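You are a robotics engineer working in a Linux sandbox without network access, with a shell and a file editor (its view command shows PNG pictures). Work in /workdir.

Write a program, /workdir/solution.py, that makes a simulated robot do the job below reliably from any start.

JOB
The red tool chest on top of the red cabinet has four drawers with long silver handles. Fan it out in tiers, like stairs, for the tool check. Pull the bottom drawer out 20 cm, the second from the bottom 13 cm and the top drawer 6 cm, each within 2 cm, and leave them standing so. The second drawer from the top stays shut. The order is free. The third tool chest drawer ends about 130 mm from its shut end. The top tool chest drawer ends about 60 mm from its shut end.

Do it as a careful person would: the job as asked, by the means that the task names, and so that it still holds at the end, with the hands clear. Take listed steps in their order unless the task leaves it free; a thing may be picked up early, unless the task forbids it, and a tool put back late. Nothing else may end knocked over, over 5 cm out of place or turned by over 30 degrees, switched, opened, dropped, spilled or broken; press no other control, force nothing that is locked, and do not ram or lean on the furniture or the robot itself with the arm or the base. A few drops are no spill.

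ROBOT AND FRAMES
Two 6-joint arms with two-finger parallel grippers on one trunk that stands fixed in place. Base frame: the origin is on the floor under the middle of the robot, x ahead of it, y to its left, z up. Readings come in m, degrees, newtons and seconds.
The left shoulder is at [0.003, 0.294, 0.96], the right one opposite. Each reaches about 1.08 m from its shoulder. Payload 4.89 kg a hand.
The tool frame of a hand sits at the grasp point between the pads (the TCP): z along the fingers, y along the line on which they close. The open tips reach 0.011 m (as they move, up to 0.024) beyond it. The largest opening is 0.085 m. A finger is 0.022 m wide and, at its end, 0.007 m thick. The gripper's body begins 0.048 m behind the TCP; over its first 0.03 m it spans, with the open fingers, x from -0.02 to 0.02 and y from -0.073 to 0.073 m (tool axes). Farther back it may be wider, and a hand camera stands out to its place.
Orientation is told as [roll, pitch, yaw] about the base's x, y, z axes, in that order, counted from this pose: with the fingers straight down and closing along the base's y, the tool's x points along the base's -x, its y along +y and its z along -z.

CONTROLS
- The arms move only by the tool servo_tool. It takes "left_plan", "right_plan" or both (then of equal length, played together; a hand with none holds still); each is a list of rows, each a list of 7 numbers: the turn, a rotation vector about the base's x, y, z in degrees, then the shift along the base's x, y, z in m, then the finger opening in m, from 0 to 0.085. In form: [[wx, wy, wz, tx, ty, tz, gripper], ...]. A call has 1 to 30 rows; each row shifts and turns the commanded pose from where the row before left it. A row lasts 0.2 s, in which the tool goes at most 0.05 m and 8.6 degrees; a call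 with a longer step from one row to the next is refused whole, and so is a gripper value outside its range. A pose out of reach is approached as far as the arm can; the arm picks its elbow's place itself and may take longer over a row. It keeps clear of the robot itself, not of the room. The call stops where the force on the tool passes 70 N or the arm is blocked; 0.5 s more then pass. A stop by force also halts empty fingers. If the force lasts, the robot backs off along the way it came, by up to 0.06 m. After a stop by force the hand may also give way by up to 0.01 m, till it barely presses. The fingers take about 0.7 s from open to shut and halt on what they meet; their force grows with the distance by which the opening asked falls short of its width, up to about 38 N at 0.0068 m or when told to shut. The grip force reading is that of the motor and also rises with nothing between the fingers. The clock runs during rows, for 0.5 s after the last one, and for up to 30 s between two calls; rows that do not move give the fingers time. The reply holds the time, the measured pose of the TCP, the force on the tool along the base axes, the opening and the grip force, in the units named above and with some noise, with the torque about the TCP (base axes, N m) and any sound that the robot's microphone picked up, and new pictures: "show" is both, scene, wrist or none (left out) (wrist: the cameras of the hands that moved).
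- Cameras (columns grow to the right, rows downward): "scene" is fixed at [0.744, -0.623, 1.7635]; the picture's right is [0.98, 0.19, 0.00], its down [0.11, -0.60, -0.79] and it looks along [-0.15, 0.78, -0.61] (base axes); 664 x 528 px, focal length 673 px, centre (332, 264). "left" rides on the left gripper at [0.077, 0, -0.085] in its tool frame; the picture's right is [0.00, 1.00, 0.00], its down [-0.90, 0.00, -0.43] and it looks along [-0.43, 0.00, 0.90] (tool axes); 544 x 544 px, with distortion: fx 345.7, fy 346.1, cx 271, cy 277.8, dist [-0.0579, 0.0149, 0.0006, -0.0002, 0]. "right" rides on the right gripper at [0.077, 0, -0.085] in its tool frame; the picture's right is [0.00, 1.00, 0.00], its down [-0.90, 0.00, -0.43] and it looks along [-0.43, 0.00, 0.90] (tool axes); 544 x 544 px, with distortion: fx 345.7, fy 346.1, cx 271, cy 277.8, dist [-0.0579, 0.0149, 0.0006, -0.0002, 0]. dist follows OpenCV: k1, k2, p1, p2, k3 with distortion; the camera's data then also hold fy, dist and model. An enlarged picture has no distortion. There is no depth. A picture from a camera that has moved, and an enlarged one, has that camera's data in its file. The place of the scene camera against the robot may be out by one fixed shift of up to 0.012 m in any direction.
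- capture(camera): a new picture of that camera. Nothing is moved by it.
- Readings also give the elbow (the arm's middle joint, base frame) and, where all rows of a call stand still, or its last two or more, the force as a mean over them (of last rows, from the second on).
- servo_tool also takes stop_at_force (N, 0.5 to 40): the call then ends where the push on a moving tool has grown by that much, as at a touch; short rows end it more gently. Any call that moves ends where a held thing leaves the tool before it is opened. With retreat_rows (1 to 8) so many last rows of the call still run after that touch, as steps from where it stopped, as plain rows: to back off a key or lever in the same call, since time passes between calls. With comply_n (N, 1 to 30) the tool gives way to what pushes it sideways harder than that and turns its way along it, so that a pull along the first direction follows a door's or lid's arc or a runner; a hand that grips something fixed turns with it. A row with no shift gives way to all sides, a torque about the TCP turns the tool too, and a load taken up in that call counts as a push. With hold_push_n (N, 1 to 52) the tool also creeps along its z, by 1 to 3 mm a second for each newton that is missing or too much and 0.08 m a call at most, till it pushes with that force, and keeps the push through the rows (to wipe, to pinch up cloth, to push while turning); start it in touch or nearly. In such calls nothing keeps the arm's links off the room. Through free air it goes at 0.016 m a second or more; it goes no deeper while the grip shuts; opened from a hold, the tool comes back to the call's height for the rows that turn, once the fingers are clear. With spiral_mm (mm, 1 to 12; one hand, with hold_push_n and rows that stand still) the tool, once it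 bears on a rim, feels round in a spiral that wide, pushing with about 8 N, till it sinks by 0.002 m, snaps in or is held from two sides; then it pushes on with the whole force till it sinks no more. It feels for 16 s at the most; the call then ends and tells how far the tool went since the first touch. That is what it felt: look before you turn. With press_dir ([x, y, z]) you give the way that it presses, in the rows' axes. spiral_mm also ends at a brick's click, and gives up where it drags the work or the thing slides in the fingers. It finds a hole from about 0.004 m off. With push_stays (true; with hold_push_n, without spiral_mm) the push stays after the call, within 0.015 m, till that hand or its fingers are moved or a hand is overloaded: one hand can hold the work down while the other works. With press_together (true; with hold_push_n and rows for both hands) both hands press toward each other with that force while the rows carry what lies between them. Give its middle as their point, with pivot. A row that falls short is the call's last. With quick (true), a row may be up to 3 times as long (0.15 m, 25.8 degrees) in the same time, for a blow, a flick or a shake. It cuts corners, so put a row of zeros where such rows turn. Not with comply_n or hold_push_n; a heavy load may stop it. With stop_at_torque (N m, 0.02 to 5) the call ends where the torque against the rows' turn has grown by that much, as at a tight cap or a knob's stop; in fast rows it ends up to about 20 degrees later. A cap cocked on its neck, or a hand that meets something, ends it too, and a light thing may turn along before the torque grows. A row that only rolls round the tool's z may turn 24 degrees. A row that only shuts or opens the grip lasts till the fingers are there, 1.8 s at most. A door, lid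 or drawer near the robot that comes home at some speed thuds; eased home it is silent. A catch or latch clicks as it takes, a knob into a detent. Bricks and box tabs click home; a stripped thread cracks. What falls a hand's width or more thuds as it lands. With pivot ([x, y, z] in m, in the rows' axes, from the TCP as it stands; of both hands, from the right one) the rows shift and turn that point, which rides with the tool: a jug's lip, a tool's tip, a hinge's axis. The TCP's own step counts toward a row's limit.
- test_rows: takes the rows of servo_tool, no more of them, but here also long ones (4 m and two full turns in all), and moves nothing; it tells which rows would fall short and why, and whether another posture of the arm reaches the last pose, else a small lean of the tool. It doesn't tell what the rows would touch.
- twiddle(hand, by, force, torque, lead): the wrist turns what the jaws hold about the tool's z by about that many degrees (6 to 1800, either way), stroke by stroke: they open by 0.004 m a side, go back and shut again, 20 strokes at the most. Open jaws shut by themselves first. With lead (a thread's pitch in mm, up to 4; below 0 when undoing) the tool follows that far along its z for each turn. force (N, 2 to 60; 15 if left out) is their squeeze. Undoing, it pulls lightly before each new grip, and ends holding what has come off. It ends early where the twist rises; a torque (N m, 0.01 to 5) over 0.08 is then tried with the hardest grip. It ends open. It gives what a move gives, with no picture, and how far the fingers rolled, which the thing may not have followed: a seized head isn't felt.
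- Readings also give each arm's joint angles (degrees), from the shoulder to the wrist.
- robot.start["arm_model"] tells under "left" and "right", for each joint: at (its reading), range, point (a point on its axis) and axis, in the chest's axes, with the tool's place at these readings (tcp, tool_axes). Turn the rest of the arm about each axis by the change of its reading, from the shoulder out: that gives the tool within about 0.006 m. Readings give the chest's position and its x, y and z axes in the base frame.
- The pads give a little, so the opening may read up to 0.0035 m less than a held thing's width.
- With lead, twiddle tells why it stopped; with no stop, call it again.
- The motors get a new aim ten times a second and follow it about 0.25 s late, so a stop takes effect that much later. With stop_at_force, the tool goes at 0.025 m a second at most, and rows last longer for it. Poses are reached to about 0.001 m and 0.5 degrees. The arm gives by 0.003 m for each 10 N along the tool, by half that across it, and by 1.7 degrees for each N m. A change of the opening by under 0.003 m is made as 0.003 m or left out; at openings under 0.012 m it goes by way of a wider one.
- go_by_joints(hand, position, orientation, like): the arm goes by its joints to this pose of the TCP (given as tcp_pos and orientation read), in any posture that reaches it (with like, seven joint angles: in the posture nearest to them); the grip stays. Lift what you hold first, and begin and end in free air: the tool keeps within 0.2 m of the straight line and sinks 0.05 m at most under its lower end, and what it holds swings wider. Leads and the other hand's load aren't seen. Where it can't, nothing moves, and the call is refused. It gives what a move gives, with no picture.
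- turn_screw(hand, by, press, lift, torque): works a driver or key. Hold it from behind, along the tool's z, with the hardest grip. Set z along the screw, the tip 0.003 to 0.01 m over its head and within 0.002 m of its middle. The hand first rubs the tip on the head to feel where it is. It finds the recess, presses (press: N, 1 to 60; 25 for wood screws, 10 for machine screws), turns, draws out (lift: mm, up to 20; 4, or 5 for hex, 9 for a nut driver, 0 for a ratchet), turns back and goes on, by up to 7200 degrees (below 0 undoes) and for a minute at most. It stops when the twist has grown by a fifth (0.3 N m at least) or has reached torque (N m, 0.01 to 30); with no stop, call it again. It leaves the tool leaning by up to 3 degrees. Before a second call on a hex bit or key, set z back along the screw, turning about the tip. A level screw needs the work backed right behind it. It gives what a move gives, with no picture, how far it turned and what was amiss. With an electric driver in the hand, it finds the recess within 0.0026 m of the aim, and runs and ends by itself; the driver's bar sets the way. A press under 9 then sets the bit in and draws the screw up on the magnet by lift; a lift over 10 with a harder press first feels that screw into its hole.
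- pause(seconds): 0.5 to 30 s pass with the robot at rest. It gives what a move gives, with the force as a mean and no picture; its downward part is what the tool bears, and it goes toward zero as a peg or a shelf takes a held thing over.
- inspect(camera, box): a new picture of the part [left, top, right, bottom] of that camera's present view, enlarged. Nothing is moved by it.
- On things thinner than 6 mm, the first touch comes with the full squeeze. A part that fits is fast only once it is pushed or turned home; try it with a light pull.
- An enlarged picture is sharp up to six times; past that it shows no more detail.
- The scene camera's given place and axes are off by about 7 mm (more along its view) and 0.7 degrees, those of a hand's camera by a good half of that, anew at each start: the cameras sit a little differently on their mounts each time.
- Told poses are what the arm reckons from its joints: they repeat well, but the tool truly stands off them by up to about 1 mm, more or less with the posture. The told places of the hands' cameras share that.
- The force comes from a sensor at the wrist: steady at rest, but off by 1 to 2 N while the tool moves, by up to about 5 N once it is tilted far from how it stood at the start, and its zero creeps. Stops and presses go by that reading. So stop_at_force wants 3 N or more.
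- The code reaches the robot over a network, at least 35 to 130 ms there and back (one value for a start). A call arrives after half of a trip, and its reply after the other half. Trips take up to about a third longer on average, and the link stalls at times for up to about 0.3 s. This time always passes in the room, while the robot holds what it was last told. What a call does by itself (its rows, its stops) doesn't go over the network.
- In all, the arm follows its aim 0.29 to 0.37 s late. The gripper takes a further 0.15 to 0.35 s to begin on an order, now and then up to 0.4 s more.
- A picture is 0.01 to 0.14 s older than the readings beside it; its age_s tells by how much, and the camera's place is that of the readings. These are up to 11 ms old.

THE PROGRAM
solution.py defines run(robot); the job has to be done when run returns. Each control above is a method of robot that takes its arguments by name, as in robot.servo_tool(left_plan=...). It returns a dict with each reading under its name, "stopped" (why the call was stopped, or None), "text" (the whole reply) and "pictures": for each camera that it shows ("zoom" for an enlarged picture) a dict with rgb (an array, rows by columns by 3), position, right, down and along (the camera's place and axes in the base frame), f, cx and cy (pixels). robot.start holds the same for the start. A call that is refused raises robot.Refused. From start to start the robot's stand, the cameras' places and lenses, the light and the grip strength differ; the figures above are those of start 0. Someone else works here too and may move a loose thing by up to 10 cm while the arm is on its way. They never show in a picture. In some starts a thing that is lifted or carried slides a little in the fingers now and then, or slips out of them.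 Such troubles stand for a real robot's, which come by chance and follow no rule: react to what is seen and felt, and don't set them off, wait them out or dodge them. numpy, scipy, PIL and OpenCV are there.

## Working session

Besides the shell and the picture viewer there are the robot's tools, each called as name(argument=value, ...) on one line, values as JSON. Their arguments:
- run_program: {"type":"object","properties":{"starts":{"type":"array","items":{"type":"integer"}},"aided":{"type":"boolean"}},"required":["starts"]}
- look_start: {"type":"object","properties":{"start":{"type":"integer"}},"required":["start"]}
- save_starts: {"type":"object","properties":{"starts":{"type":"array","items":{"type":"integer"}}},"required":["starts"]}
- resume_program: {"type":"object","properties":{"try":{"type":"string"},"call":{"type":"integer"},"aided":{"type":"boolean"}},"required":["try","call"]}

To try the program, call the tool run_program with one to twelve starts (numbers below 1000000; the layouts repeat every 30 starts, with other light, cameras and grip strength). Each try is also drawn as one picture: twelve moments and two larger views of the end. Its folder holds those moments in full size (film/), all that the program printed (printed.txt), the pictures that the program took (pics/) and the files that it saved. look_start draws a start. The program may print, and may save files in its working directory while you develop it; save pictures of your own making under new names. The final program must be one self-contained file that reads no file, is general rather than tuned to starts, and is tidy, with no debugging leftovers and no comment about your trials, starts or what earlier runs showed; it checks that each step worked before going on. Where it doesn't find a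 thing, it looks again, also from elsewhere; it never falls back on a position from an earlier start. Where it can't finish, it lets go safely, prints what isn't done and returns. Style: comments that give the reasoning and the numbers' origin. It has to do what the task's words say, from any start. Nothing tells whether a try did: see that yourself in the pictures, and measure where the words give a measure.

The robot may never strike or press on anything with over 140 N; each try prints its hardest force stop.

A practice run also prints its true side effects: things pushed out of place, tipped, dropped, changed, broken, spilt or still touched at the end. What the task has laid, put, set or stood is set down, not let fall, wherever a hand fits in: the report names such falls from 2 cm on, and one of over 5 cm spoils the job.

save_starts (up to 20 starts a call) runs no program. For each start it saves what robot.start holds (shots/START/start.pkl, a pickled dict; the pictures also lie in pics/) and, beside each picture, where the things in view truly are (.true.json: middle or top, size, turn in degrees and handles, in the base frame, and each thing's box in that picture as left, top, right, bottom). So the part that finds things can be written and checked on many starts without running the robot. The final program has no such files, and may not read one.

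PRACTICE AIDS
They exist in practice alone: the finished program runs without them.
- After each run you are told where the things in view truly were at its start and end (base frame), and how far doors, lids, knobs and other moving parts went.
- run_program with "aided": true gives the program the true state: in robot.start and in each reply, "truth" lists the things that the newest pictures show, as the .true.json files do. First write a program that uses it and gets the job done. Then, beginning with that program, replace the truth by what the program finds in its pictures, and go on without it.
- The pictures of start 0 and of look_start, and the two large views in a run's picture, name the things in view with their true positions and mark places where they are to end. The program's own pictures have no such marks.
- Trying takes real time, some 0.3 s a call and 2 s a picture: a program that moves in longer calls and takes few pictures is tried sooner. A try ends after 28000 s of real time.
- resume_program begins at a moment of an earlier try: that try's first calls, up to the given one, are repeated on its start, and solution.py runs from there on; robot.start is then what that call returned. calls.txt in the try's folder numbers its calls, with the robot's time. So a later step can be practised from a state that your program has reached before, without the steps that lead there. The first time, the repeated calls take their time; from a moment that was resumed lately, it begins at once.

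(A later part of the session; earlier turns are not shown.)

View /workdir/pics/h.png

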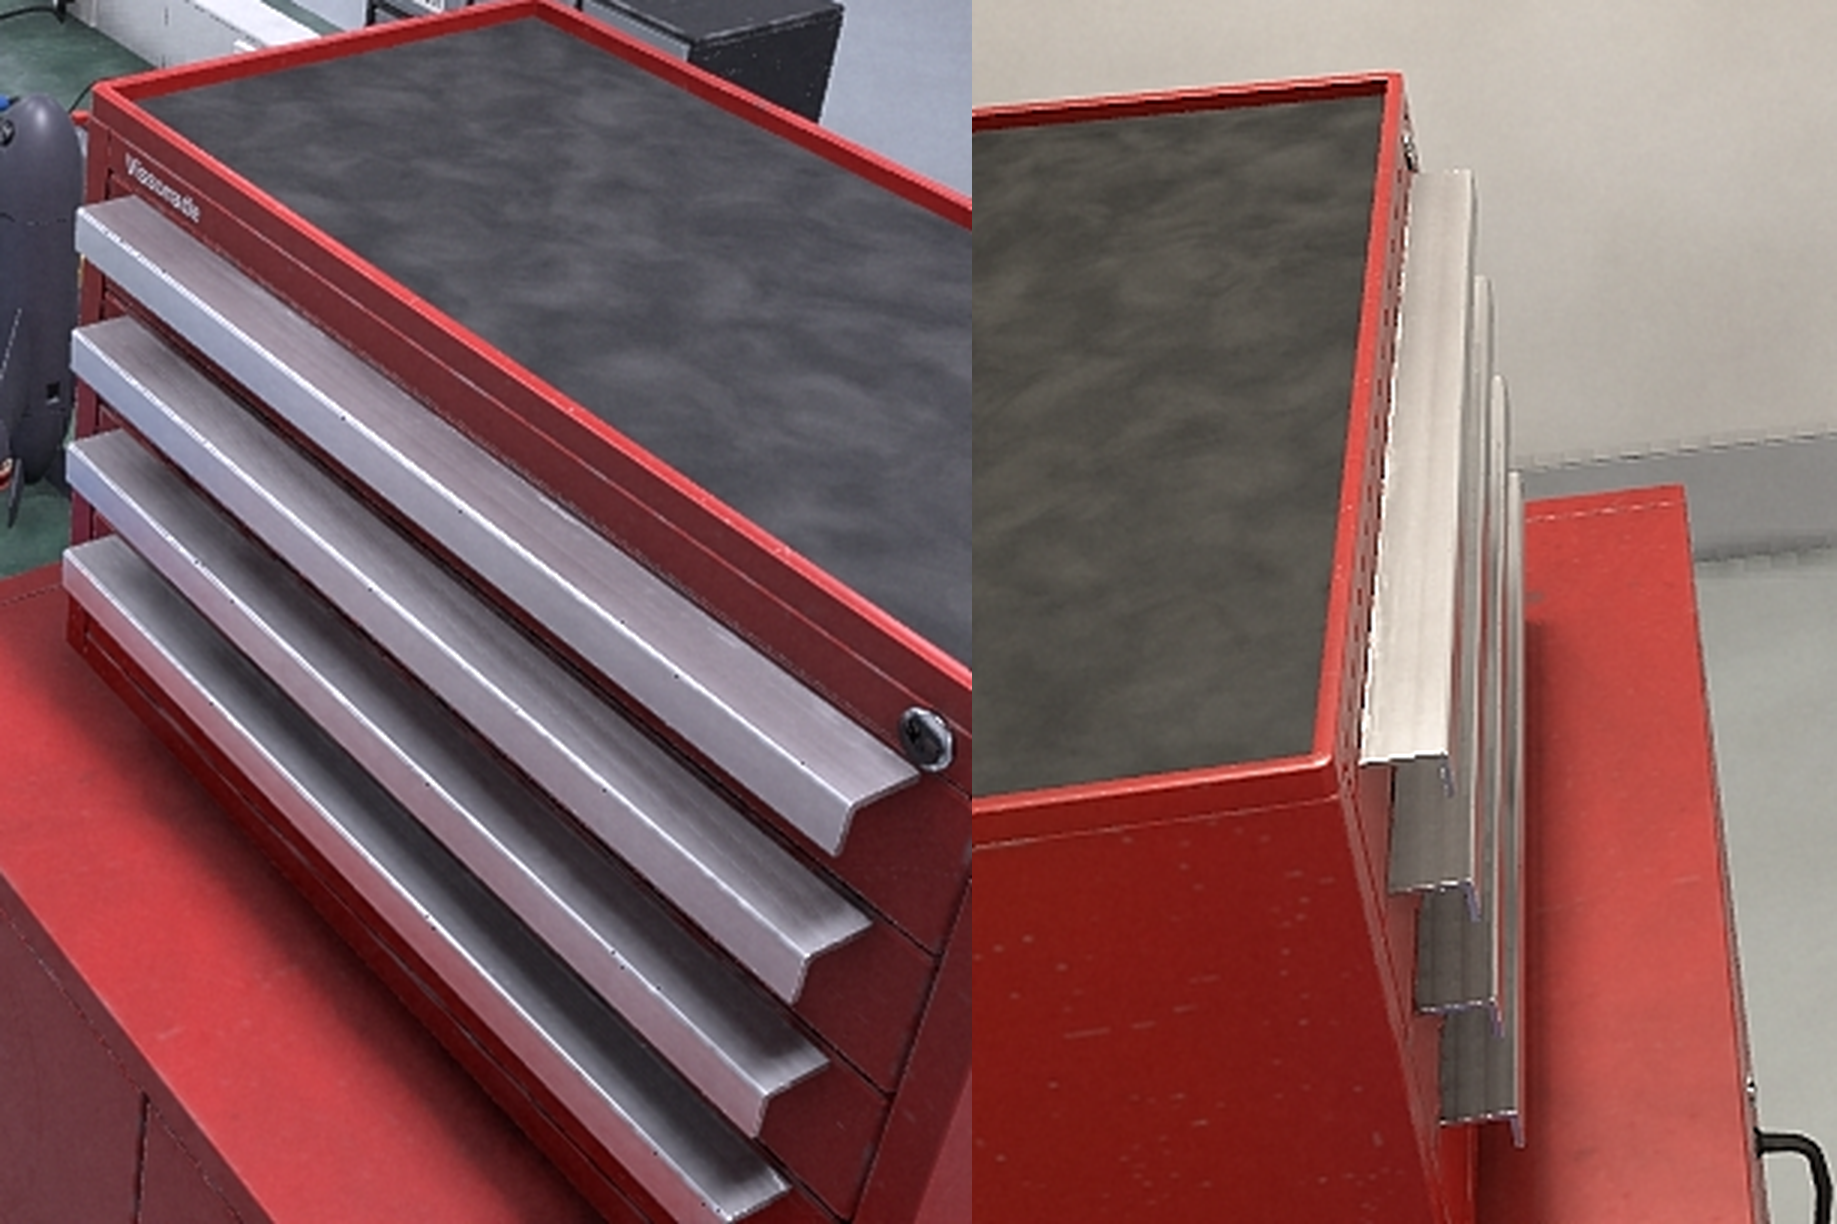

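```bash
mkdir -p /workdir/dev; cd /workdir; cat > dev/kin.py <<'EOF'
import pickle, numpy as np
from scipy.spatial.transform import Rotation as Rot
from scipy.optimize import least_squares
S=pickle.load(open('/workdir/shots/0/start.pkl','rb'))
R0=np.diag([-1.,1,-1])
def fk(hand,q,M=None):
    m=(M or S['arm_model'])[hand]
    R=np.eye(3);t=np.zeros(3);pts=[]
    for i in range(7):
        p=np.array(m['point'][i]);a=np.array(m['axis'][i])
        pts.append(R@p+t+[0,0,.96])
        if np.linalg.norm(a)<.5: continue
        Ri=Rot.from_rotvec(a/np.linalg.norm(a)*np.radians(q[i]-m['at'][i])).as_matrix()
        t=R@(p-Ri@p)+t;R=R@Ri
    return R@np.array(m['tcp'])+t+[0,0,.96], R@np.array(m['tool_axes']).T, np.array(pts)
def ik(hand,p,R,q0):
    idx=[0,1,3,4,5,6]
    def f(x):
        q=np.zeros(7);q[idx]=x
        a,B,_=fk(hand,q)
        return np.r_[(a-p)*1000,Rot.from_matrix(B@R.T).as_rotvec()*300]
    r=least_squares(f,np.array(q0)[idx],method='lm')
    q=np.zeros(7);q[idx]=r.x
    return q,np.linalg.norm(r.fun)
def grip_R(pitch_down,side,yaw=0):
    z=np.array([np.cos(np.radians(pitch_down)),0,-np.sin(np.radians(pitch_down))])
    x=np.array([0,side,0.]);y=np.cross(z,x)
    return Rot.from_euler('z',yaw,degrees=True).as_matrix()@np.c_[x,y,z]
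def follow(hand,q,p,R,n=20):
    p0,Ra,_=fk(hand,q);rv=Rot.from_matrix(R@Ra.T).as_rotvec();worst=0
    for k in range(1,n+1):
        q,e=ik(hand,p0+(p-p0)*k/n,Rot.from_rotvec(rv*k/n).as_matrix()@Ra,q);worst=max(worst,e)
    return q,worst
if __name__=='__main__':
    np.set_printoptions(precision=3,suppress=True,linewidth=200)
    for hand in ['right']:
      for side in (1,-1):
        for pd in (0,15):
          q=S[hand+'_joint angles']
          q,e=follow(hand,q,np.array([.6,-.05,1.2]),grip_R(pd,side))
          for p in ([.93,-.05,1.2],[.93,-.05,.99],[.83,-.05,.99],[.63,-.05,.99],[.52,-.05,.99]):
            q,e=follow(hand,q,np.array(p),grip_R(pd,side),8)
            pts=fk(hand,q)[2]
            print(hand,side,pd,p,q.round(0),round(e,2),'elbow',pts[3],'w1',pts[4],'w2',pts[5])
    print('flipped')
    for side in (1,-1):
      for p in ([.93,-.05,1.2],[.93,-.05,.99],[.83,-.05,.99],[.63,-.05,.99],[.52,-.05,.99]):
        q,e=ik('right',np.array(p),grip_R(0,side),[25,20,0,90,20,-90,90*side])
        pts=fk('right',q)[2]
        print(side,p,q.round(0),round(e,2),'elbow',pts[3],'w1',pts[4],'w2',pts[5])
EOF
python3 dev/kin.py
```

```text
right 1 0 [0.93, -0.05, 1.2] [ 20.  53.   0.  53. 197. 110.  90.] 0.0 elbow [ 0.378 -0.297  1.213] w1 [ 0.731 -0.169  1.1  ] w2 [ 0.688 -0.05   1.1  ]
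right 1 0 [0.93, -0.05, 0.99] [ 20.  69.   0.  56. 215. 110.  90.] 0.0 elbow [ 0.43  -0.279  1.115] w1 [ 0.731 -0.169  0.89 ] w2 [ 0.688 -0.05   0.89 ]
right 1 0 [0.83, -0.05, 0.99] [ 23.  59.   0.  78. 227. 113.  90.] 0.0 elbow [ 0.393 -0.271  1.178] w1 [ 0.638 -0.167  0.89 ] w2 [ 0.588 -0.05   0.89 ]
right 1 0 [0.63, -0.05, 0.99] [ 33.  48.   0. 108. 246. 123.  90.] 0.0 elbow [ 0.32  -0.245  1.247] w1 [ 0.457 -0.157  0.89 ] w2 [ 0.388 -0.05   0.89 ]
right 1 0 [0.52, -0.05, 0.99] [ 41.  44.   0. 119. 253. 131.  90.] 0.0 elbow [ 0.277 -0.22   1.266] w1 [ 0.362 -0.145  0.89 ] w2 [ 0.278 -0.05   0.89 ]
right 1 15 [0.93, -0.05, 1.2] [ 20.  47.   0.  55. 176. 109.  95.] 0.0 elbow [ 0.352 -0.308  1.248] w1 [ 0.713 -0.179  1.167] w2 [ 0.671 -0.059  1.166]
right 1 15 [0.93, -0.05, 0.99] [ 20.  60.   0.  63. 197. 109.  95.] 0.0 elbow [ 0.405 -0.289  1.172] w1 [ 0.713 -0.179  0.957] w2 [ 0.671 -0.059  0.956]
right 1 15 [0.83, -0.05, 0.99] [ 23.  51.   0.  84. 208. 112.  96.] 0.0 elbow [ 0.36  -0.287  1.23 ] w1 [ 0.62  -0.178  0.957] w2 [ 0.571 -0.061  0.957]
right 1 15 [0.63, -0.05, 0.99] [ 32.  37.   0. 113. 223. 121.  99.] 0.0 elbow [ 0.274 -0.277  1.298] w1 [ 0.438 -0.174  0.957] w2 [ 0.371 -0.066  0.957]
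right 1 15 [0.52, -0.05, 0.99] [ 41.  32.   0. 125. 228. 129. 102.] 0.0 elbow [ 0.228 -0.267  1.32 ] w1 [ 0.344 -0.168  0.958] w2 [ 0.261 -0.072  0.958]
right -1 0 [0.93, -0.05, 1.2] [ 20.  53.   0.  53. 197. 110. -90.] 0.0 elbow [ 0.378 -0.297  1.213] w1 [ 0.731 -0.169  1.1  ] w2 [ 0.688 -0.05   1.1  ]
right -1 0 [0.93, -0.05, 0.99] [ 20.  69.   0.  56. 215. 110. -90.] 0.0 elbow [ 0.43  -0.279  1.115] w1 [ 0.731 -0.169  0.89 ] w2 [ 0.688 -0.05   0.89 ]
right -1 0 [0.83, -0.05, 0.99] [ 23.  59.   0.  78. 227. 113. -90.] 0.0 elbow [ 0.393 -0.271  1.178] w1 [ 0.638 -0.167  0.89 ] w2 [ 0.588 -0.05   0.89 ]
right -1 0 [0.63, -0.05, 0.99] [ 33.  48.   0. 108. 246. 123. -90.] 0.0 elbow [ 0.32  -0.245  1.247] w1 [ 0.457 -0.157  0.89 ] w2 [ 0.388 -0.05   0.89 ]
right -1 0 [0.52, -0.05, 0.99] [ 41.  44.   0. 119. 253. 131. -90.] 0.0 elbow [ 0.277 -0.22   1.266] w1 [ 0.362 -0.145  0.89 ] w2 [ 0.278 -0.05   0.89 ]
right -1 15 [0.93, -0.05, 1.2] [ 20.  47.   0.  55. 176. 109. -85.] 0.0 elbow [ 0.352 -0.308  1.248] w1 [ 0.713 -0.179  1.166] w2 [ 0.67  -0.059  1.166]
right -1 15 [0.93, -0.05, 0.99] [ 20.  60.   0.  63. 197. 109. -85.] 0.0 elbow [ 0.405 -0.289  1.172] w1 [ 0.713 -0.179  0.956] w2 [ 0.67  -0.059  0.956]
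right -1 15 [0.83, -0.05, 0.99] [ 23.  51.   0.  84. 208. 112. -84.] 0.0 elbow [ 0.36  -0.287  1.23 ] w1 [ 0.62  -0.178  0.957] w2 [ 0.571 -0.061  0.957]
right -1 15 [0.63, -0.05, 0.99] [ 32.  37.   0. 113. 223. 121. -81.] 0.0 elbow [ 0.274 -0.277  1.298] w1 [ 0.438 -0.174  0.957] w2 [ 0.371 -0.066  0.957]
right -1 15 [0.52, -0.05, 0.99] [ 41.  32.   0. 125. 228. 129. -78.] 0.0 elbow [ 0.228 -0.267  1.319] w1 [ 0.344 -0.168  0.958] w2 [ 0.261 -0.072  0.958]
flipped
1 [0.93, -0.05, 1.2] [  20.   51.    0.   28.  -11. -110.  -90.] 0.0 elbow [ 0.369 -0.301  1.226] w1 [ 0.731 -0.169  1.3  ] w2 [ 0.688 -0.05   1.3  ]
1 [0.93, -0.05, 0.99] [  20.   54.    0.   54.   18. -110.  -90.] 0.0 elbow [ 0.38  -0.297  1.21 ] w1 [ 0.731 -0.169  1.09 ] w2 [ 0.688 -0.05   1.09 ]
1 [0.83, -0.05, 0.99] [  23.   42.    0.   76.   28. -113.  -90.] 0.0 elbow [ 0.32  -0.302  1.275] w1 [ 0.638 -0.167  1.09 ] w2 [ 0.588 -0.05   1.09 ]
1 [0.63, -0.05, 0.99] [  33.   25.    0.  106.   41. -123.  -90.] 0.0 elbow [ 0.207 -0.318  1.346] w1 [ 0.457 -0.157  1.09 ] w2 [ 0.388 -0.05   1.09 ]
1 [0.52, -0.05, 0.99] [  41.   18.    0.  117.   45. -131.  -90.] 0.0 elbow [ 0.152 -0.33   1.365] w1 [ 0.362 -0.145  1.09 ] w2 [ 0.278 -0.05   1.09 ]
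-1 [0.93, -0.05, 1.2] [  20.   51.    0.   28.  -11. -110. -270.] 0.0 elbow [ 0.369 -0.301  1.226] w1 [ 0.731 -0.169  1.3  ] w2 [ 0.688 -0.05   1.3  ]
-1 [0.93, -0.05, 0.99] [  20.   54.    0.   54.   18. -110. -270.] 0.0 elbow [ 0.38  -0.297  1.21 ] w1 [ 0.731 -0.169  1.09 ] w2 [ 0.688 -0.05   1.09 ]
-1 [0.83, -0.05, 0.99] [  23.   42.    0.   76.   28. -113. -270.] 0.0 elbow [ 0.32  -0.302  1.275] w1 [ 0.638 -0.167  1.09 ] w2 [ 0.588 -0.05   1.09 ]
-1 [0.63, -0.05, 0.99] [  33.   25.    0.  106.   41. -123. -270.] 0.0 elbow [ 0.207 -0.318  1.346] w1 [ 0.457 -0.157  1.09 ] w2 [ 0.388 -0.05   1.09 ]
-1 [0.52, -0.05, 0.99] [  41.   18.    0.  117.   45. -131. -270.] 0.0 elbow [ 0.152 -0.33   1.365] w1 [ 0.362 -0.145  1.09 ] w2 [ 0.278 -0.05   1.09 ]
```

```bash
cd /workdir; cat > dev/lib.py <<'EOF'
import numpy as np, pickle
from scipy.spatial.transform import Rotation as Rot
R0=np.diag([-1.,1,-1])
def rpy(R): return Rot.from_matrix(R@R0).as_euler('xyz',degrees=True).tolist()
def mat(o): return Rot.from_euler('xyz',o,degrees=True).as_matrix()@R0
def grip_R(pitch_down,side,yaw=0):
    z=np.array([np.cos(np.radians(pitch_down)),0,-np.sin(np.radians(pitch_down))])
    x=np.array([0,side,0.]);y=np.cross(z,x)
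    return Rot.from_euler('z',yaw,degrees=True).as_matrix()@np.c_[x,y,z]
class Arm:
    def __init__(s,robot,hand):
        s.r=robot;s.h=hand;s.last=robot.start;s.grip=s.last[hand+'_width'];s.grip=min(s.grip,.085)
    @property
    def p(s): return np.array(s.last[s.h+'_tcp_pos'])
    @property
    def R(s): return mat(s.last[s.h+'_orientation'])
    def show(s,tag=''):
        l=s.last;h=s.h
        print(tag,'t',l['t'],l[h+'_tcp_pos'],l[h+'_orientation'],'F',l[h+'_force'],'T',l[h+'_wrist_torque'],'w',l[h+'_width'],l[h+'_grasp_force'],'q',l[h+'_joint angles'],l['stopped'])
    def rows(s,rows,tag='',**k):
        s.last=s.r.servo_tool(**{s.h+'_plan':[list(map(float,r)) for r in rows]},**k);s.show(tag);return s.last
    def move(s,p=None,R=None,grip=None,step=.04,tag='move',hold=0,**k):
        if grip is not None: s.grip=grip
        d=np.zeros(3) if p is None else np.array(p)-s.p
        w=np.zeros(3) if R is None else np.degrees(Rot.from_matrix(R@s.R.T).as_rotvec())
        n=int(max(1,np.ceil(np.linalg.norm(d)/step),np.ceil(np.linalg.norm(w)/8)))
        return s.rows([[*(w/n),*(d/n),s.grip]]*n+[[0]*6+[s.grip]]*hold,tag,**k)
    def joints(s,p,R,like):
        s.last=s.r.go_by_joints(hand=s.h,position=list(p),orientation=rpy(R),like=like);s.show('joints');return s.last
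EOF
cat > dev/e1.py <<'EOF'
def run(robot):
    a=Arm(robot,'right');L=Arm(robot,'left')
    pics=[]
    try:
        r=a.joints([.55,-.15,1.25],grip_R(0,1),[35,10,0,90,0,-125,-90]);print(r['text'])
    except robot.Refused as e:
        print('refused',e);return
    for p in ([.55,-.15,1.25],[.55,0,1.1],[.72,0,1.1],[.72,0,1.3],[.82,0,1.202],[.82,-.2,1.14],[.82,-.1,1.04],[.6,-.1,1.1]):
        r=a.move(p,grip_R(0,1),show='wrist',hold=2);pics.append(r['pictures']['right'])
    print(r['text'])
    pickle.dump(pics,open('e1.pkl','wb'))
EOF
cat dev/lib.py dev/e1.py > solution.py
```

```text
(no output)
```

run_program(starts=[0], aided=true)

```text
start 0: the program ran to its end; ended at 22 s after 9 calls; force stops 0; side effects: none; picture: runs/003_start0/film.png
truly, at the start (base frame, m): bottom tool chest drawer middle [1.022, 0.0, 0.959], slid to 0.0 (shut 0.0, open 0.215); third tool chest drawer middle [1.026, 0.0, 1.041], slid to 0.0 (shut 0.0, open 0.215); top tool chest drawer middle [1.026, 0.0, 1.18], slid to 0.0 (shut 0.0, open 0.215)
truly, at the end (base frame, m): bottom tool chest drawer middle [1.022, 0.0, 0.959], slid to 0.0 (shut 0.0, open 0.215); third tool chest drawer middle [1.026, 0.0, 1.041], slid to 0.0 (shut 0.0, open 0.215); top tool chest drawer middle [1.026, 0.0, 1.18], slid to 0.0 (shut 0.0, open 0.215); second tool chest drawer middle [1.026, 0.0, 1.111], slid to 0.0 (shut 0.0, open 0.215)
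truly, parts that move: bottom tool chest drawer slides from 0 (shut) to 215 (open) mm: 0 at the start, 0 to 0 on the way, 0 at the end; third tool chest drawer slides from 0 (shut) to 215 (open) mm: 0 at the start, 0 to 0 on the way, 0 at the end; top tool chest drawer slides from 0 (shut) to 215 (open) mm: 0 at the start, 0 to 0 on the way, 0 at the end; second tool chest drawer slides from 0 (shut) to 215 (open) mm: 0 at the start, 0 to 0 on the way, 0 at the end
rientation: [89.9, 0.1, -90.1]
right_force: [1.0, 0.9, -0.1]
right_wrist_torque: [-0.05, 0.0, -0.16]
right_width: 0.0852
right_grasp_force: 0.0
right_joint angles: [26.2, -6.6, 0.0, 101.2, 4.5, -116.3, -89.9]
right_elbow: [0.0129, -0.4351, 1.3821]
chest position: [-0.0001, -0.0001, 0.9598]
chest axes: [[1.0, 0.0, 0.0], [0.0, 1.0, 0.0], [0.0, 0.0, 1.0]]
move t 6.2 [0.55, -0.1504, 1.2509] [89.9, 0.1, -90.1] F [1.1, 0.6, -0.5] T [-0.05, -0.05, -0.11] w 0.0852 0.0 q [26.0, -6.7, 0.0, 101.2, 4.3, -116.1, -89.8] None
move t 8.6 [0.5503, 0.0004, 1.0996] [90.1, -0.3, -89.7] F [1.4, 0.4, -0.1] T [-0.06, 0.0, -0.08] w 0.0852 0.0 q [43.4, 15.7, 0.0, 100.0, 25.9, -133.1, -90.4] None
move t 10.7 [0.7196, -0.0008, 1.0998] [89.9, 0.2, -90.0] F [0.5, 0.1, -0.1] T [-0.06, 0.0, -0.04] w 0.0852 0.1 q [32.0, 29.2, 0.0, 80.4, 19.5, -122.0, -89.8] None
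move t 13.1 [0.7204, -0.0004, 1.3008] [90.4, -0.2, -89.9] F [0.8, 0.0, -0.1] T [-0.06, 0.0, -0.03] w 0.0852 0.0 q [32.0, 26.3, 0.0, 55.2, -8.0, -121.9, -90.5] None
move t 15.0 [0.82, 0.0006, 1.2019] [89.8, 0.2, -90.1] F [1.3, 0.7, -0.3] T [-0.05, -0.02, -0.11] w 0.0852 0.1 q [27.5, 38.1, 0.0, 50.7, -1.4, -117.7, -89.7] None
move t 17.4 [0.8198, -0.1999, 1.1402] [89.8, 0.2, -90.1] F [1.4, 0.9, -0.2] T [-0.05, -0.01, -0.16] w 0.0852 0.0 q [9.3, 23.6, 0.0, 82.5, 15.9, -99.4, -89.8] None
move t 19.3 [0.8204, -0.1001, 1.0396] [90.3, -0.1, -90.0] F [1.6, -0.2, 0.4] T [-0.05, 0.06, 0.0] w 0.0852 0.1 q [19.0, 34.6, 0.0, 81.3, 26.2, -109.0, -90.2] None
move t 21.7 [0.5994, -0.1003, 1.0998] [89.8, -0.2, -90.0] F [1.4, 0.1, -0.2] T [-0.05, -0.01, -0.05] w 0.0852 0.0 q [29.2, 9.1, 0.0, 108.0, 26.9, -119.2, -90.1] None
t: 21.7
left_tcp_pos: [0.3637, 0.1354, 1.3988]
left_orientation: [0.1, 0.0, -0.1]
left_force: [0.1, -0.4, 0.0]
left_mean force: [0.03, -0.61, 0.01]
left_wrist_torque: [0.04, 0.04, -0.01]
left_width: 0.0852
left_grasp_force: 0.0
left_joint angles: [24.4, -0.3, 0.0, 49.5, 49.1, 90.1, 24.3]
left_elbow: [0.055, 0.4151, 1.385]
right_tcp_pos: [0.5994, -0.1003, 1.0998]
right_orientation: [89.8, -0.2, -90.0]
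right_force: [1.4, 0.1, -0.2]
right_mean force: [0.77, -0.08, -0.06]
right_wrist_torque: [-0.05, -0.01, -0.05]
right_width: 0.0852
right_grasp_force: 0.0
right_joint angles: [29.2, 9.1, 0.0, 108.0, 26.9, -119.2, -90.1]
right_elbow: [0.1151, -0.381, 1.3798]
right joints allow a turn about the tool's z of: [260.0, -80.0]
chest position: [-0.0002, -0.0001, 0.9598]
chest axes: [[1.0, 0.0, 0.0001], [0.0, 1.0, 0.0], [-0.0001, 0.0, 1.0]]
```

```bash
cd /workdir; ls -R runs/003_start0; cat runs/003_start0/calls.txt; python3 -c "
from PIL import Image
import glob
fs=sorted(glob.glob('runs/003_start0/pics/*right.png'))[-8:]
W=Image.new('RGB',(4*544,2*544))
for i,f in enumerate(fs): W.paste(Image.open(f).rotate(90),((i%4)*544,(i//4)*544))
W.save('pics/e1.png')"
```

```text
runs/003_start0:
calls.txt
e1.pkl
film
film.png
pics
printed.txt
solution.py

runs/003_start0/film:
00_0s.png
01_0s.png
02_6s.png
03_6s.png
04_6s.png
05_13s.png
06_13s.png
07_19s.png
08_19s.png
09_19s.png
10_22s.png
11_22s.png

runs/003_start0/pics:
000_left.json
000_left.png
000_right.json
000_right.png
000_scene.json
000_scene.png
002_right.json
002_right.png
004_right.json
004_right.png
005_right.json
005_right.png
006_right.json
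006_right.png
008_right.json
008_right.png
009_right.json
009_right.png
010_right.json
010_right.png
012_right.json
012_right.png
1 4.9 s go_by_joints
2 6.2 s servo_tool
3 8.6 s servo_tool
4 10.7 s servo_tool
5 13.1 s servo_tool
6 15.0 s servo_tool
7 17.4 s servo_tool
8 19.3 s servo_tool
9 21.7 s servo_tool
```

View /workdir/runs/003_start0/film.png

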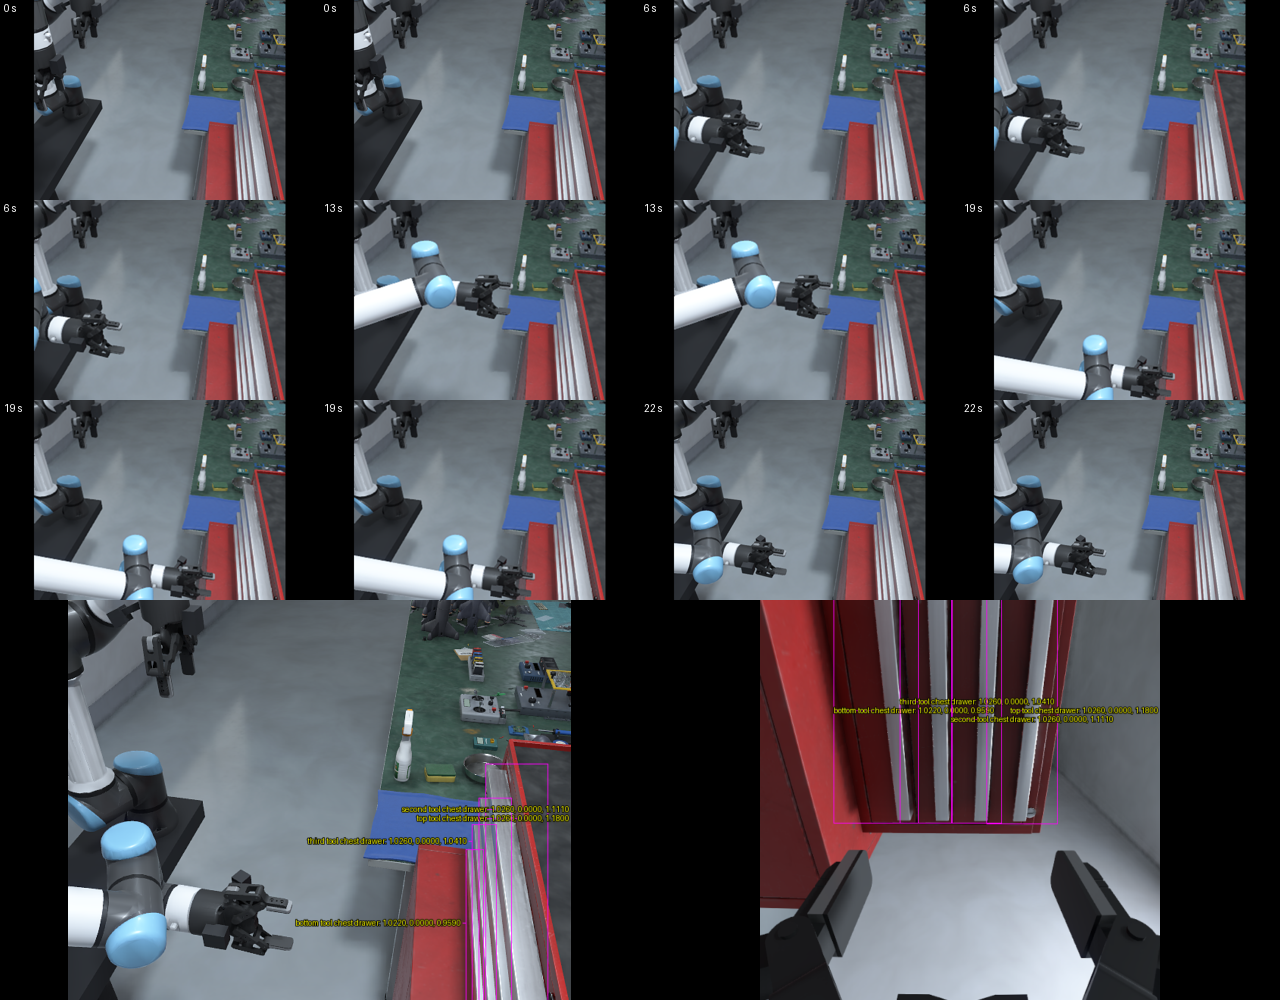

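View /workdir/pics/e1.png

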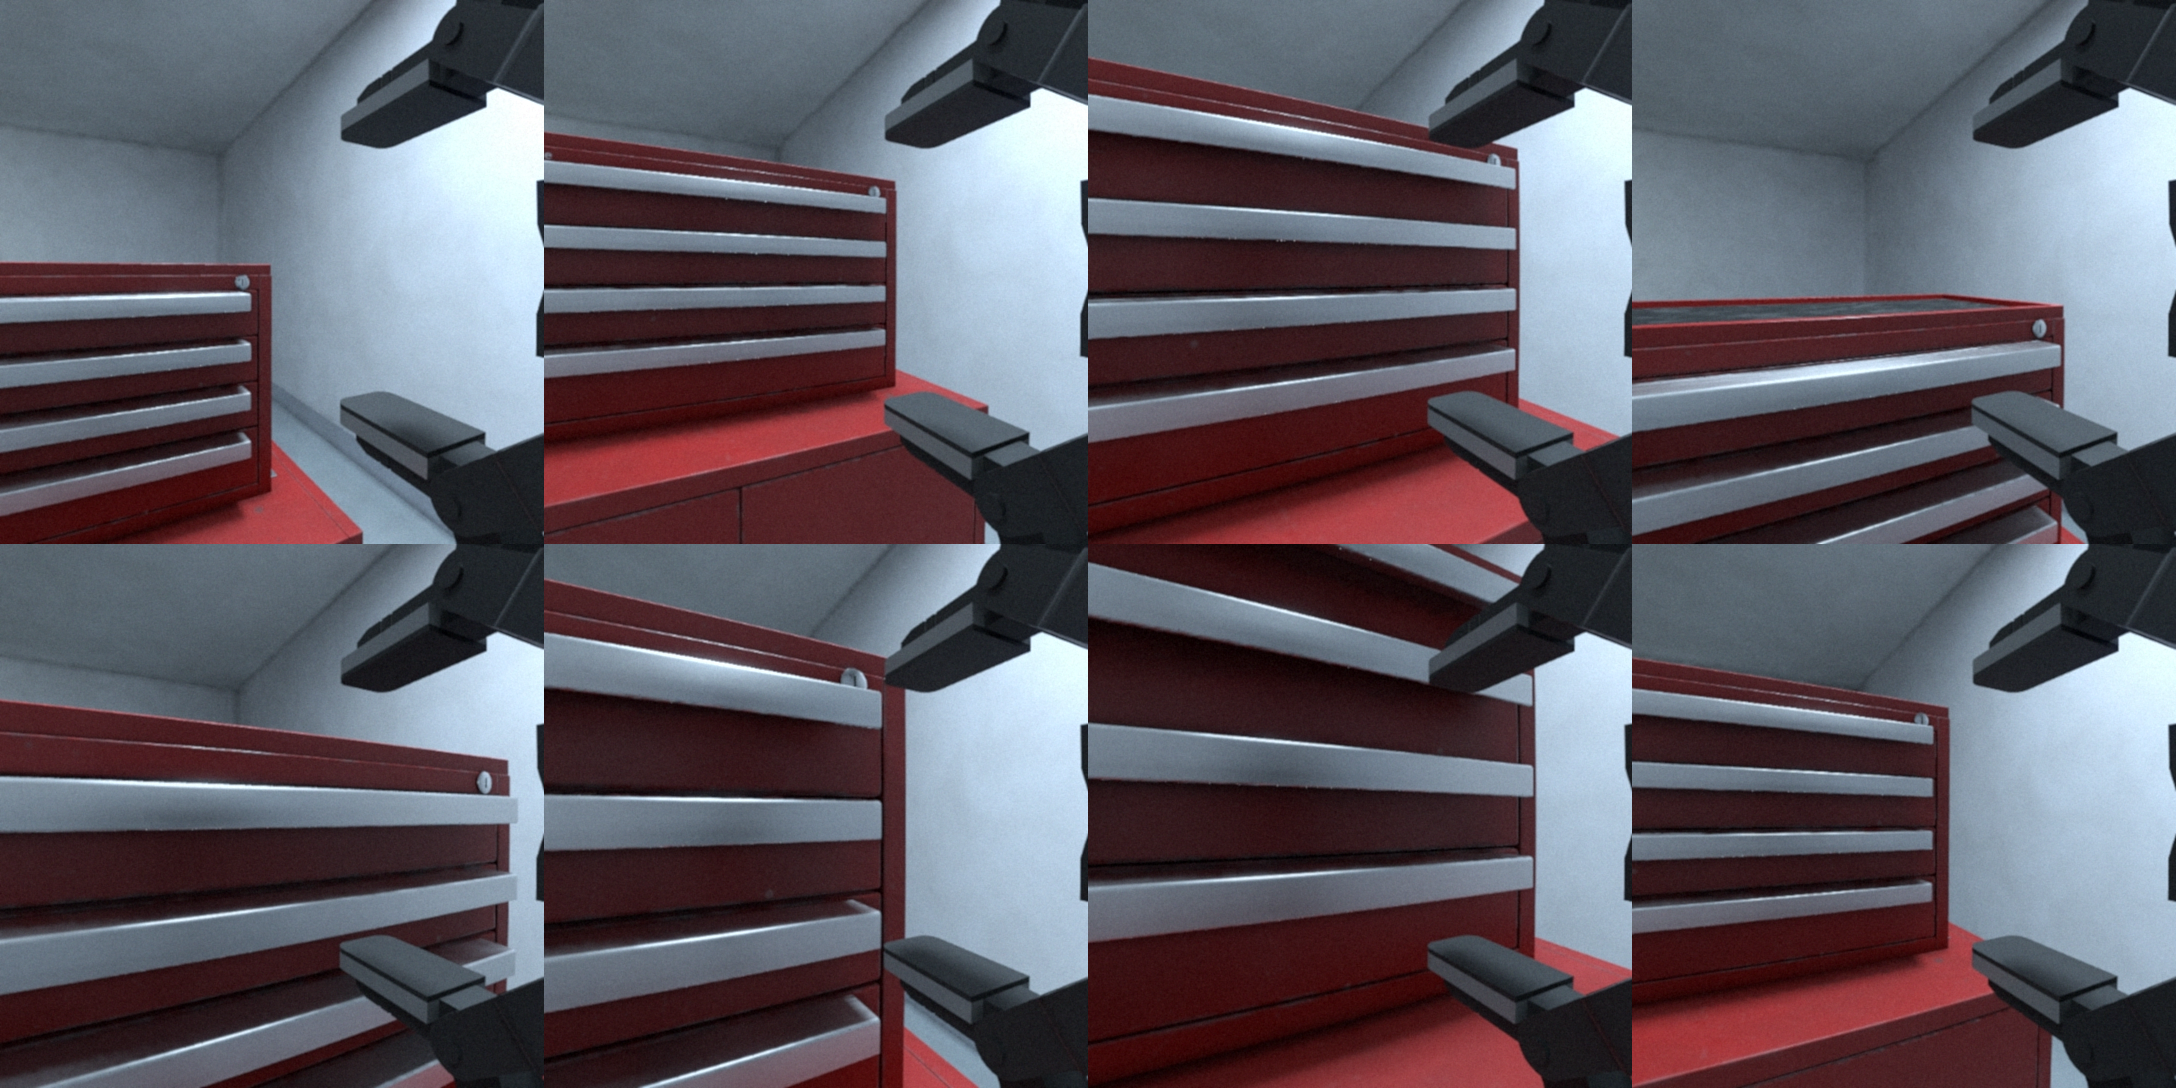

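```bash
cd /workdir; cat > dev/rect.py <<'EOF'
import numpy as np, cv2, pickle
def project(pic,P):
    d=np.asarray(P,float)-pic['position']
    z=d@pic['along'];x=d@pic['right']/z;y=d@pic['down']/z
    k1,k2,p1,p2,k3=pic.get('dist',np.zeros(5))
    r2=x*x+y*y;g=1+k1*r2+k2*r2*r2+k3*r2**3
    xd=x*g+2*p1*x*y+p2*(r2+2*x*x);yd=y*g+p1*(r2+2*y*y)+2*p2*x*y
    return np.stack([pic['f']*xd+pic['cx'],pic.get('fy',pic['f'])*yd+pic['cy']],-1)
def ortho(pic,x,ys,zs):
    Y,Z=np.meshgrid(ys,zs);P=np.stack([np.full_like(Y,x),Y,Z],-1)
    uv=project(pic,P).astype(np.float32)
    return cv2.remap(pic['rgb'],uv[...,0],uv[...,1],cv2.INTER_LINEAR)
EOF
cat > dev/m1.py <<'EOF'
from rect import *
import matplotlib; matplotlib.use('Agg'); import matplotlib.pyplot as plt
pics=pickle.load(open('../runs/003_start0/e1.pkl','rb'))
ys=np.arange(.15,-.35,-.0005);zs=np.arange(1.28,.88,-.0005)
fig,ax=plt.subplots(2,4,figsize=(22,10))
for a,p in zip(ax.ravel(),pics):
    a.imshow(ortho(p,.916,ys,zs),extent=[ys[0],ys[-1],zs[-1],zs[0]]);a.set_title(str(p['position']));a.set_yticks(np.arange(.88,1.28,.02));a.grid(alpha=.3)
plt.tight_layout();plt.savefig('../pics/m1.png',dpi=90)
EOF
cd dev; python3 m1.py
```

```text
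Traceback (most recent call last):
  File "/workdir/dev/m1.py", line 2, in <module>
    import matplotlib; matplotlib.use('Agg'); import matplotlib.pyplot as plt
    ^^^^^^^^^^^^^^^^^
ModuleNotFoundError: No module named 'matplotlib'
```

View /workdir/pics/m1.png

```text
The path /workdir/pics/m1.png does not exist. Please provide a valid path.
```

```bash
cd /workdir/dev; cat > m1.py <<'EOF'
from rect import *
pics=pickle.load(open('../runs/003_start0/e1.pkl','rb'))
ys=np.arange(.15,-.35,-.001);zs=np.arange(1.28,.88,-.001)
out=[]
for p in pics:
    im=ortho(p,.916,ys,zs).copy()
    for z in np.arange(.9,1.28,.02):
        r=int(round((1.28-z)*1000));im[r,::4]=(255,255,0);cv2.putText(im,'%.2f'%z,(0,r),0,.35,(0,255,0))
    for y in np.arange(-.3,.15,.05):
        c=int(round((.15-y)*1000));im[::4,c]=(255,255,0);cv2.putText(im,'%.2f'%y,(c,10),0,.35,(0,255,0))
    out.append(im)
cv2.imwrite('../pics/m1.png',np.vstack([np.hstack(out[:4]),np.hstack(out[4:])])[...,::-1])
EOF
python3 m1.py
```

```text
(no output)
```

View /workdir/pics/m1.png

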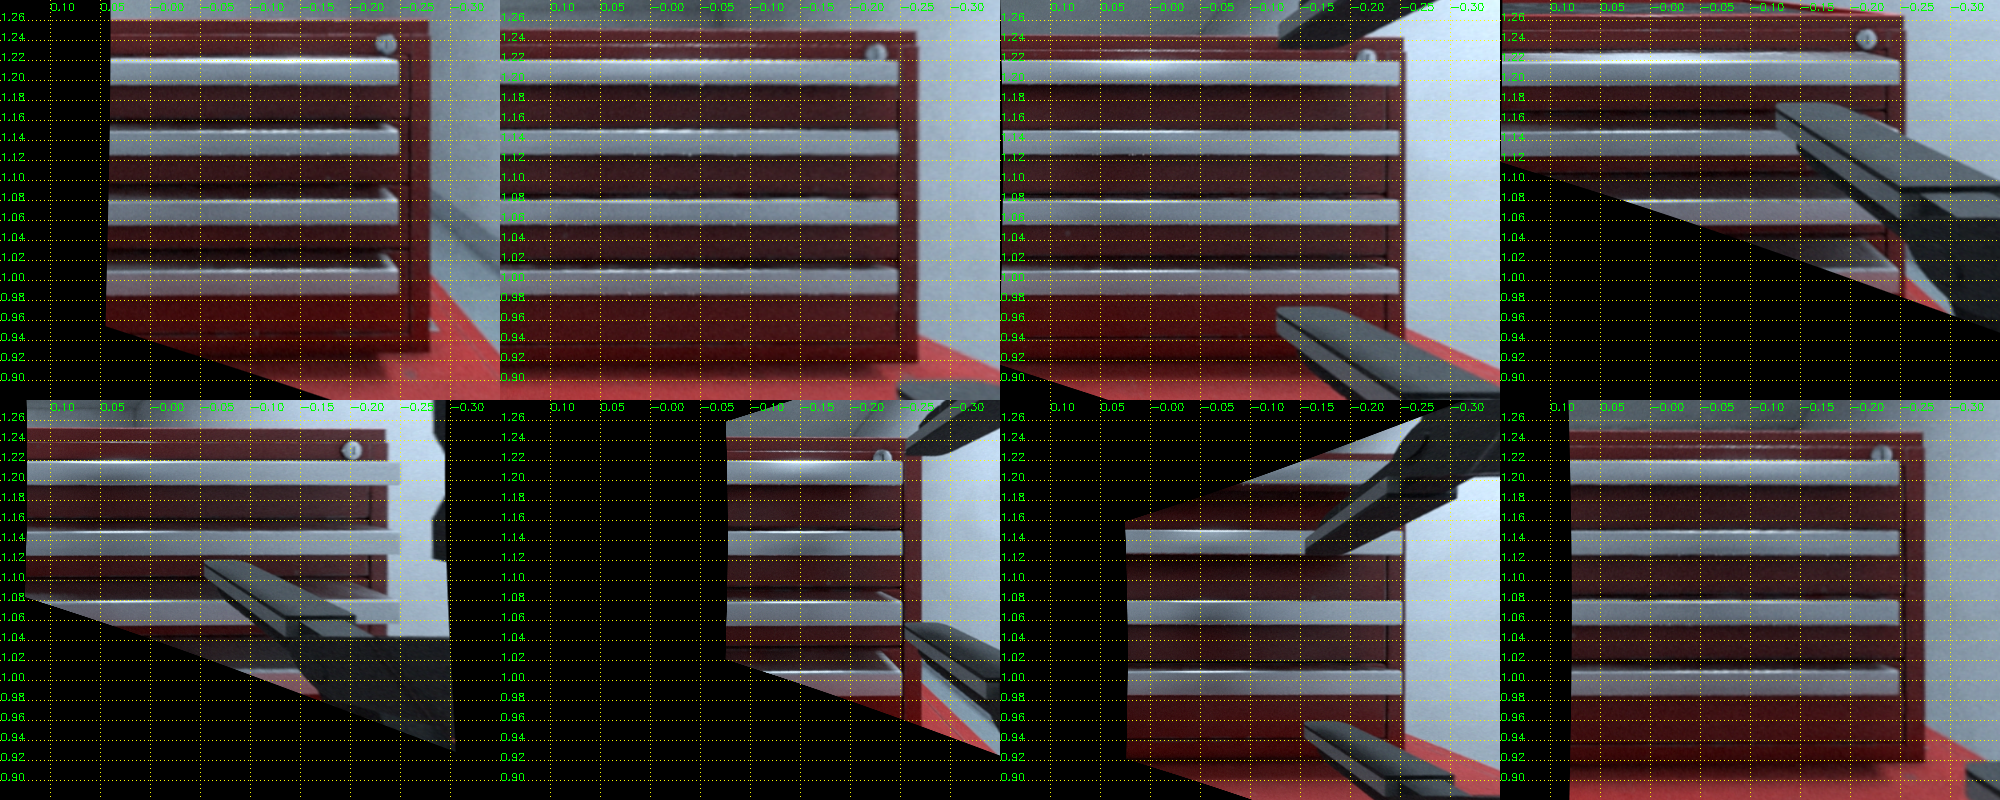

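```bash
cd /workdir; cat > dev/e2.py <<'EOF'
def run(robot):
    a=Arm(robot,'right')
    T={t['name'].split()[0]:t for t in robot.start['truth']}
    pics=[]
    G=grip_R(0,1)
    a.joints([.55,-.15,1.25],G,[35,10,0,90,0,-125,-90])
    def tr(r): print('   truth',[(t['name'][:3],t['now']) for t in r.get('truth',[])], [l for l in r['text'].split('\n') if not l.startswith(('left','right','chest','t:'))][:3])
    for name,d in (('bottom',.2),('third',.13),('top',.06)):
        h=np.array(T[name]['handles'][0])+[0,0,.002]
        a.move([.6,0,h[2]],G,grip=.055,hold=1)
        r=a.move(h-[.06,0,0],G,hold=2,show='wrist');pics.append(r['pictures']['right'])
        r=a.move(h,G,step=.01,stop_at_force=6,hold=2,show='wrist');pics.append(r['pictures']['right'])
        a.grip=0
        a.rows([[0]*7],'close')
        r=a.rows([[0]*7]*3,'hold',show='both');pics.append(r['pictures']['right']);tr(r)
        for s in (.003,.003,.004,.01):
            r=a.rows([[0,0,0,-s,0,0,0]]+[[0]*7]*2,'pull',show='wrist');tr(r)
        r=a.move(h-[d,0,0],None,step=.01,hold=3,show='both');pics.append(r['pictures']['right']);tr(r)
        a.grip=.055
        a.rows([[0]*6+[.055]],'open')
        r=a.move(a.p-[.06,0,0],G,step=.015,hold=2,show='both');pics.append(r['pictures']['right']);tr(r)
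        r=a.move([.6,0,h[2]],G,hold=2,show='wrist');pics.append(r['pictures']['right']);tr(r)
    for z in (1.3,1.2,1.1,1.0):
        r=a.move([.55,0,z],G,grip=.085,hold=2,show='both');pics.append(r['pictures']['right']);tr(r)
    pickle.dump(pics,open('e2.pkl','wb'))
EOF
cat dev/lib.py dev/e2.py > solution.py
```

```text
(no output)
```

run_program(starts=[24], aided=true)

```text
start 24: the program crashed; ended at 27 s after 11 calls; force stops 0; side effects: chest drawer1 is still touched; picture: runs/004_start24/film.png
truly, at the start (base frame, m): bottom tool chest drawer middle [0.922, 0.0, 0.959], slid to 0.0 (shut 0.0, open 0.215); third tool chest drawer middle [0.926, 0.0, 1.041], slid to 0.0 (shut 0.0, open 0.215); top tool chest drawer middle [0.926, 0.0, 1.18], slid to 0.0 (shut 0.0, open 0.215)
truly, at the end (base frame, m): bottom tool chest drawer middle [0.723, 0.0, 0.959], slid to 0.1997 (shut 0.0, open 0.215); third tool chest drawer middle [0.926, 0.0, 1.041], slid to 0.0 (shut 0.0, open 0.215); top tool chest drawer middle [0.926, 0.0, 1.18], slid to 0.0 (shut 0.0, open 0.215); spanner middle [0.79, -0.1, 0.939], turned -84.0 degrees; second tool chest drawer middle [0.926, 0.0, 1.111], slid to 0.0 (shut 0.0, open 0.215)
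truly, parts that move: bottom tool chest drawer slides from 0 (shut) to 215 (open) mm: 0 at the start, 0 to 199.7 on the way, 199.7 at the end; third tool chest drawer slides from 0 (shut) to 215 (open) mm: 0 at the start, 0 to 0 on the way, 0 at the end; top tool chest drawer slides from 0 (shut) to 215 (open) mm: 0 at the start, 0 to 0 on the way, 0 at the end; second tool chest drawer slides from 0 (shut) to 215 (open) mm: 0 at the start, 0 to 0 on the way, 0 at the end
0.2, 38.8, 0.0, 81.1, 30.0, -120.2, -90.1] None
move t 13.0 [0.8177, -0.0004, 0.9944] [89.6, 0.2, -90.0] F [-3.8, 0.8, 0.7] T [0.06, -0.02, -0.23] w 0.0552 0.0 q [27.5, 44.4, 0.0, 70.9, 24.9, -117.5, -89.6] None
close t 14.5 [0.8175, -0.0007, 0.9968] [90.5, 0.0, -90.0] F [-4.4, 0.2, 3.3] T [-0.21, -0.57, -0.04] w 0.0236 38.7 q [27.5, 44.3, 0.0, 71.4, 26.2, -117.5, -90.3] None
hold t 15.9 [0.8176, -0.0007, 0.9967] [90.7, 0.0, -90.1] F [-4.5, 0.0, 4.1] T [-0.09, -0.83, -0.2] w 0.0236 39.0 q [27.5, 44.3, 0.0, 71.5, 26.6, -117.6, -90.4] None
   truth [('bot', 0.0002), ('thi', 0.0), ('top', 0.0), ('sec', 0.0)] []
pull t 17.2 [0.8172, -0.0007, 0.9967] [90.7, 0.0, -90.1] F [1.0, 0.9, 1.6] T [-0.02, -1.21, -0.1] w 0.0236 39.3 q [27.6, 44.3, 0.0, 71.5, 26.6, -117.6, -90.4] None
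   truth [('bot', 0.0005), ('thi', 0.0), ('top', 0.0), ('sec', 0.0)] []
pull t 18.6 [0.8154, -0.0005, 0.9968] [90.7, 0.0, -90.1] F [5.8, 0.9, 3.6] T [-0.31, -0.71, -0.49] w 0.0236 39.0 q [27.6, 44.1, 0.0, 71.9, 26.8, -117.7, -90.4] None
   truth [('bot', 0.002), ('thi', 0.0), ('top', 0.0), ('sec', 0.0)] []
pull t 20.0 [0.812, -0.0005, 0.9967] [90.7, 0.0, -90.1] F [6.1, 2.2, 4.2] T [-0.11, -0.26, -0.53] w 0.0236 38.9 q [27.8, 43.7, 0.0, 72.5, 27.1, -117.9, -90.4] None
   truth [('bot', 0.0055), ('thi', 0.0), ('top', 0.0), ('sec', 0.0)] []
pull t 21.4 [0.8, -0.0005, 0.9967] [90.7, 0.0, -90.0] F [1.8, 2.4, 2.5] T [-0.17, -1.21, -0.43] w 0.0236 38.9 q [28.3, 42.5, 0.0, 74.7, 28.1, -118.3, -90.4] None
   truth [('bot', 0.0175), ('thi', 0.0), ('top', 0.0), ('sec', 0.0)] []
move t 26.5 [0.6174, -0.0009, 0.9967] [90.8, 0.0, -90.3] F [0.6, -2.3, 9.9] T [-0.07, -0.37, -0.2] w 0.0236 39.1 q [38.4, 27.9, 0.0, 100.4, 39.2, -128.6, -90.7] None
Traceback (most recent call last):
  File "solution.py", line 47, in run
    r=a.move(h-[d,0,0],None,step=.01,hold=3,show='both');pics.append(r['pictures']['right']);tr(r)
                                                                                             ~~^^^
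  File "solution.py", line 36, in tr
    def tr(r): print('   truth',[(t['name'][:3],t['now']) for t in r.get('truth',[])], [l for l in r['text'].split('\n') if not l.startswith(('left','right','chest','t:'))][:3])
                                                ~^^^^^^^
KeyError: 'now'
```

```bash
cd /workdir; sed -i "s/t\['now'\]/t.get('now',t.get('centre'))/" dev/e2.py; cat dev/lib.py dev/e2.py > solution.py
```

```text
(no output)
```

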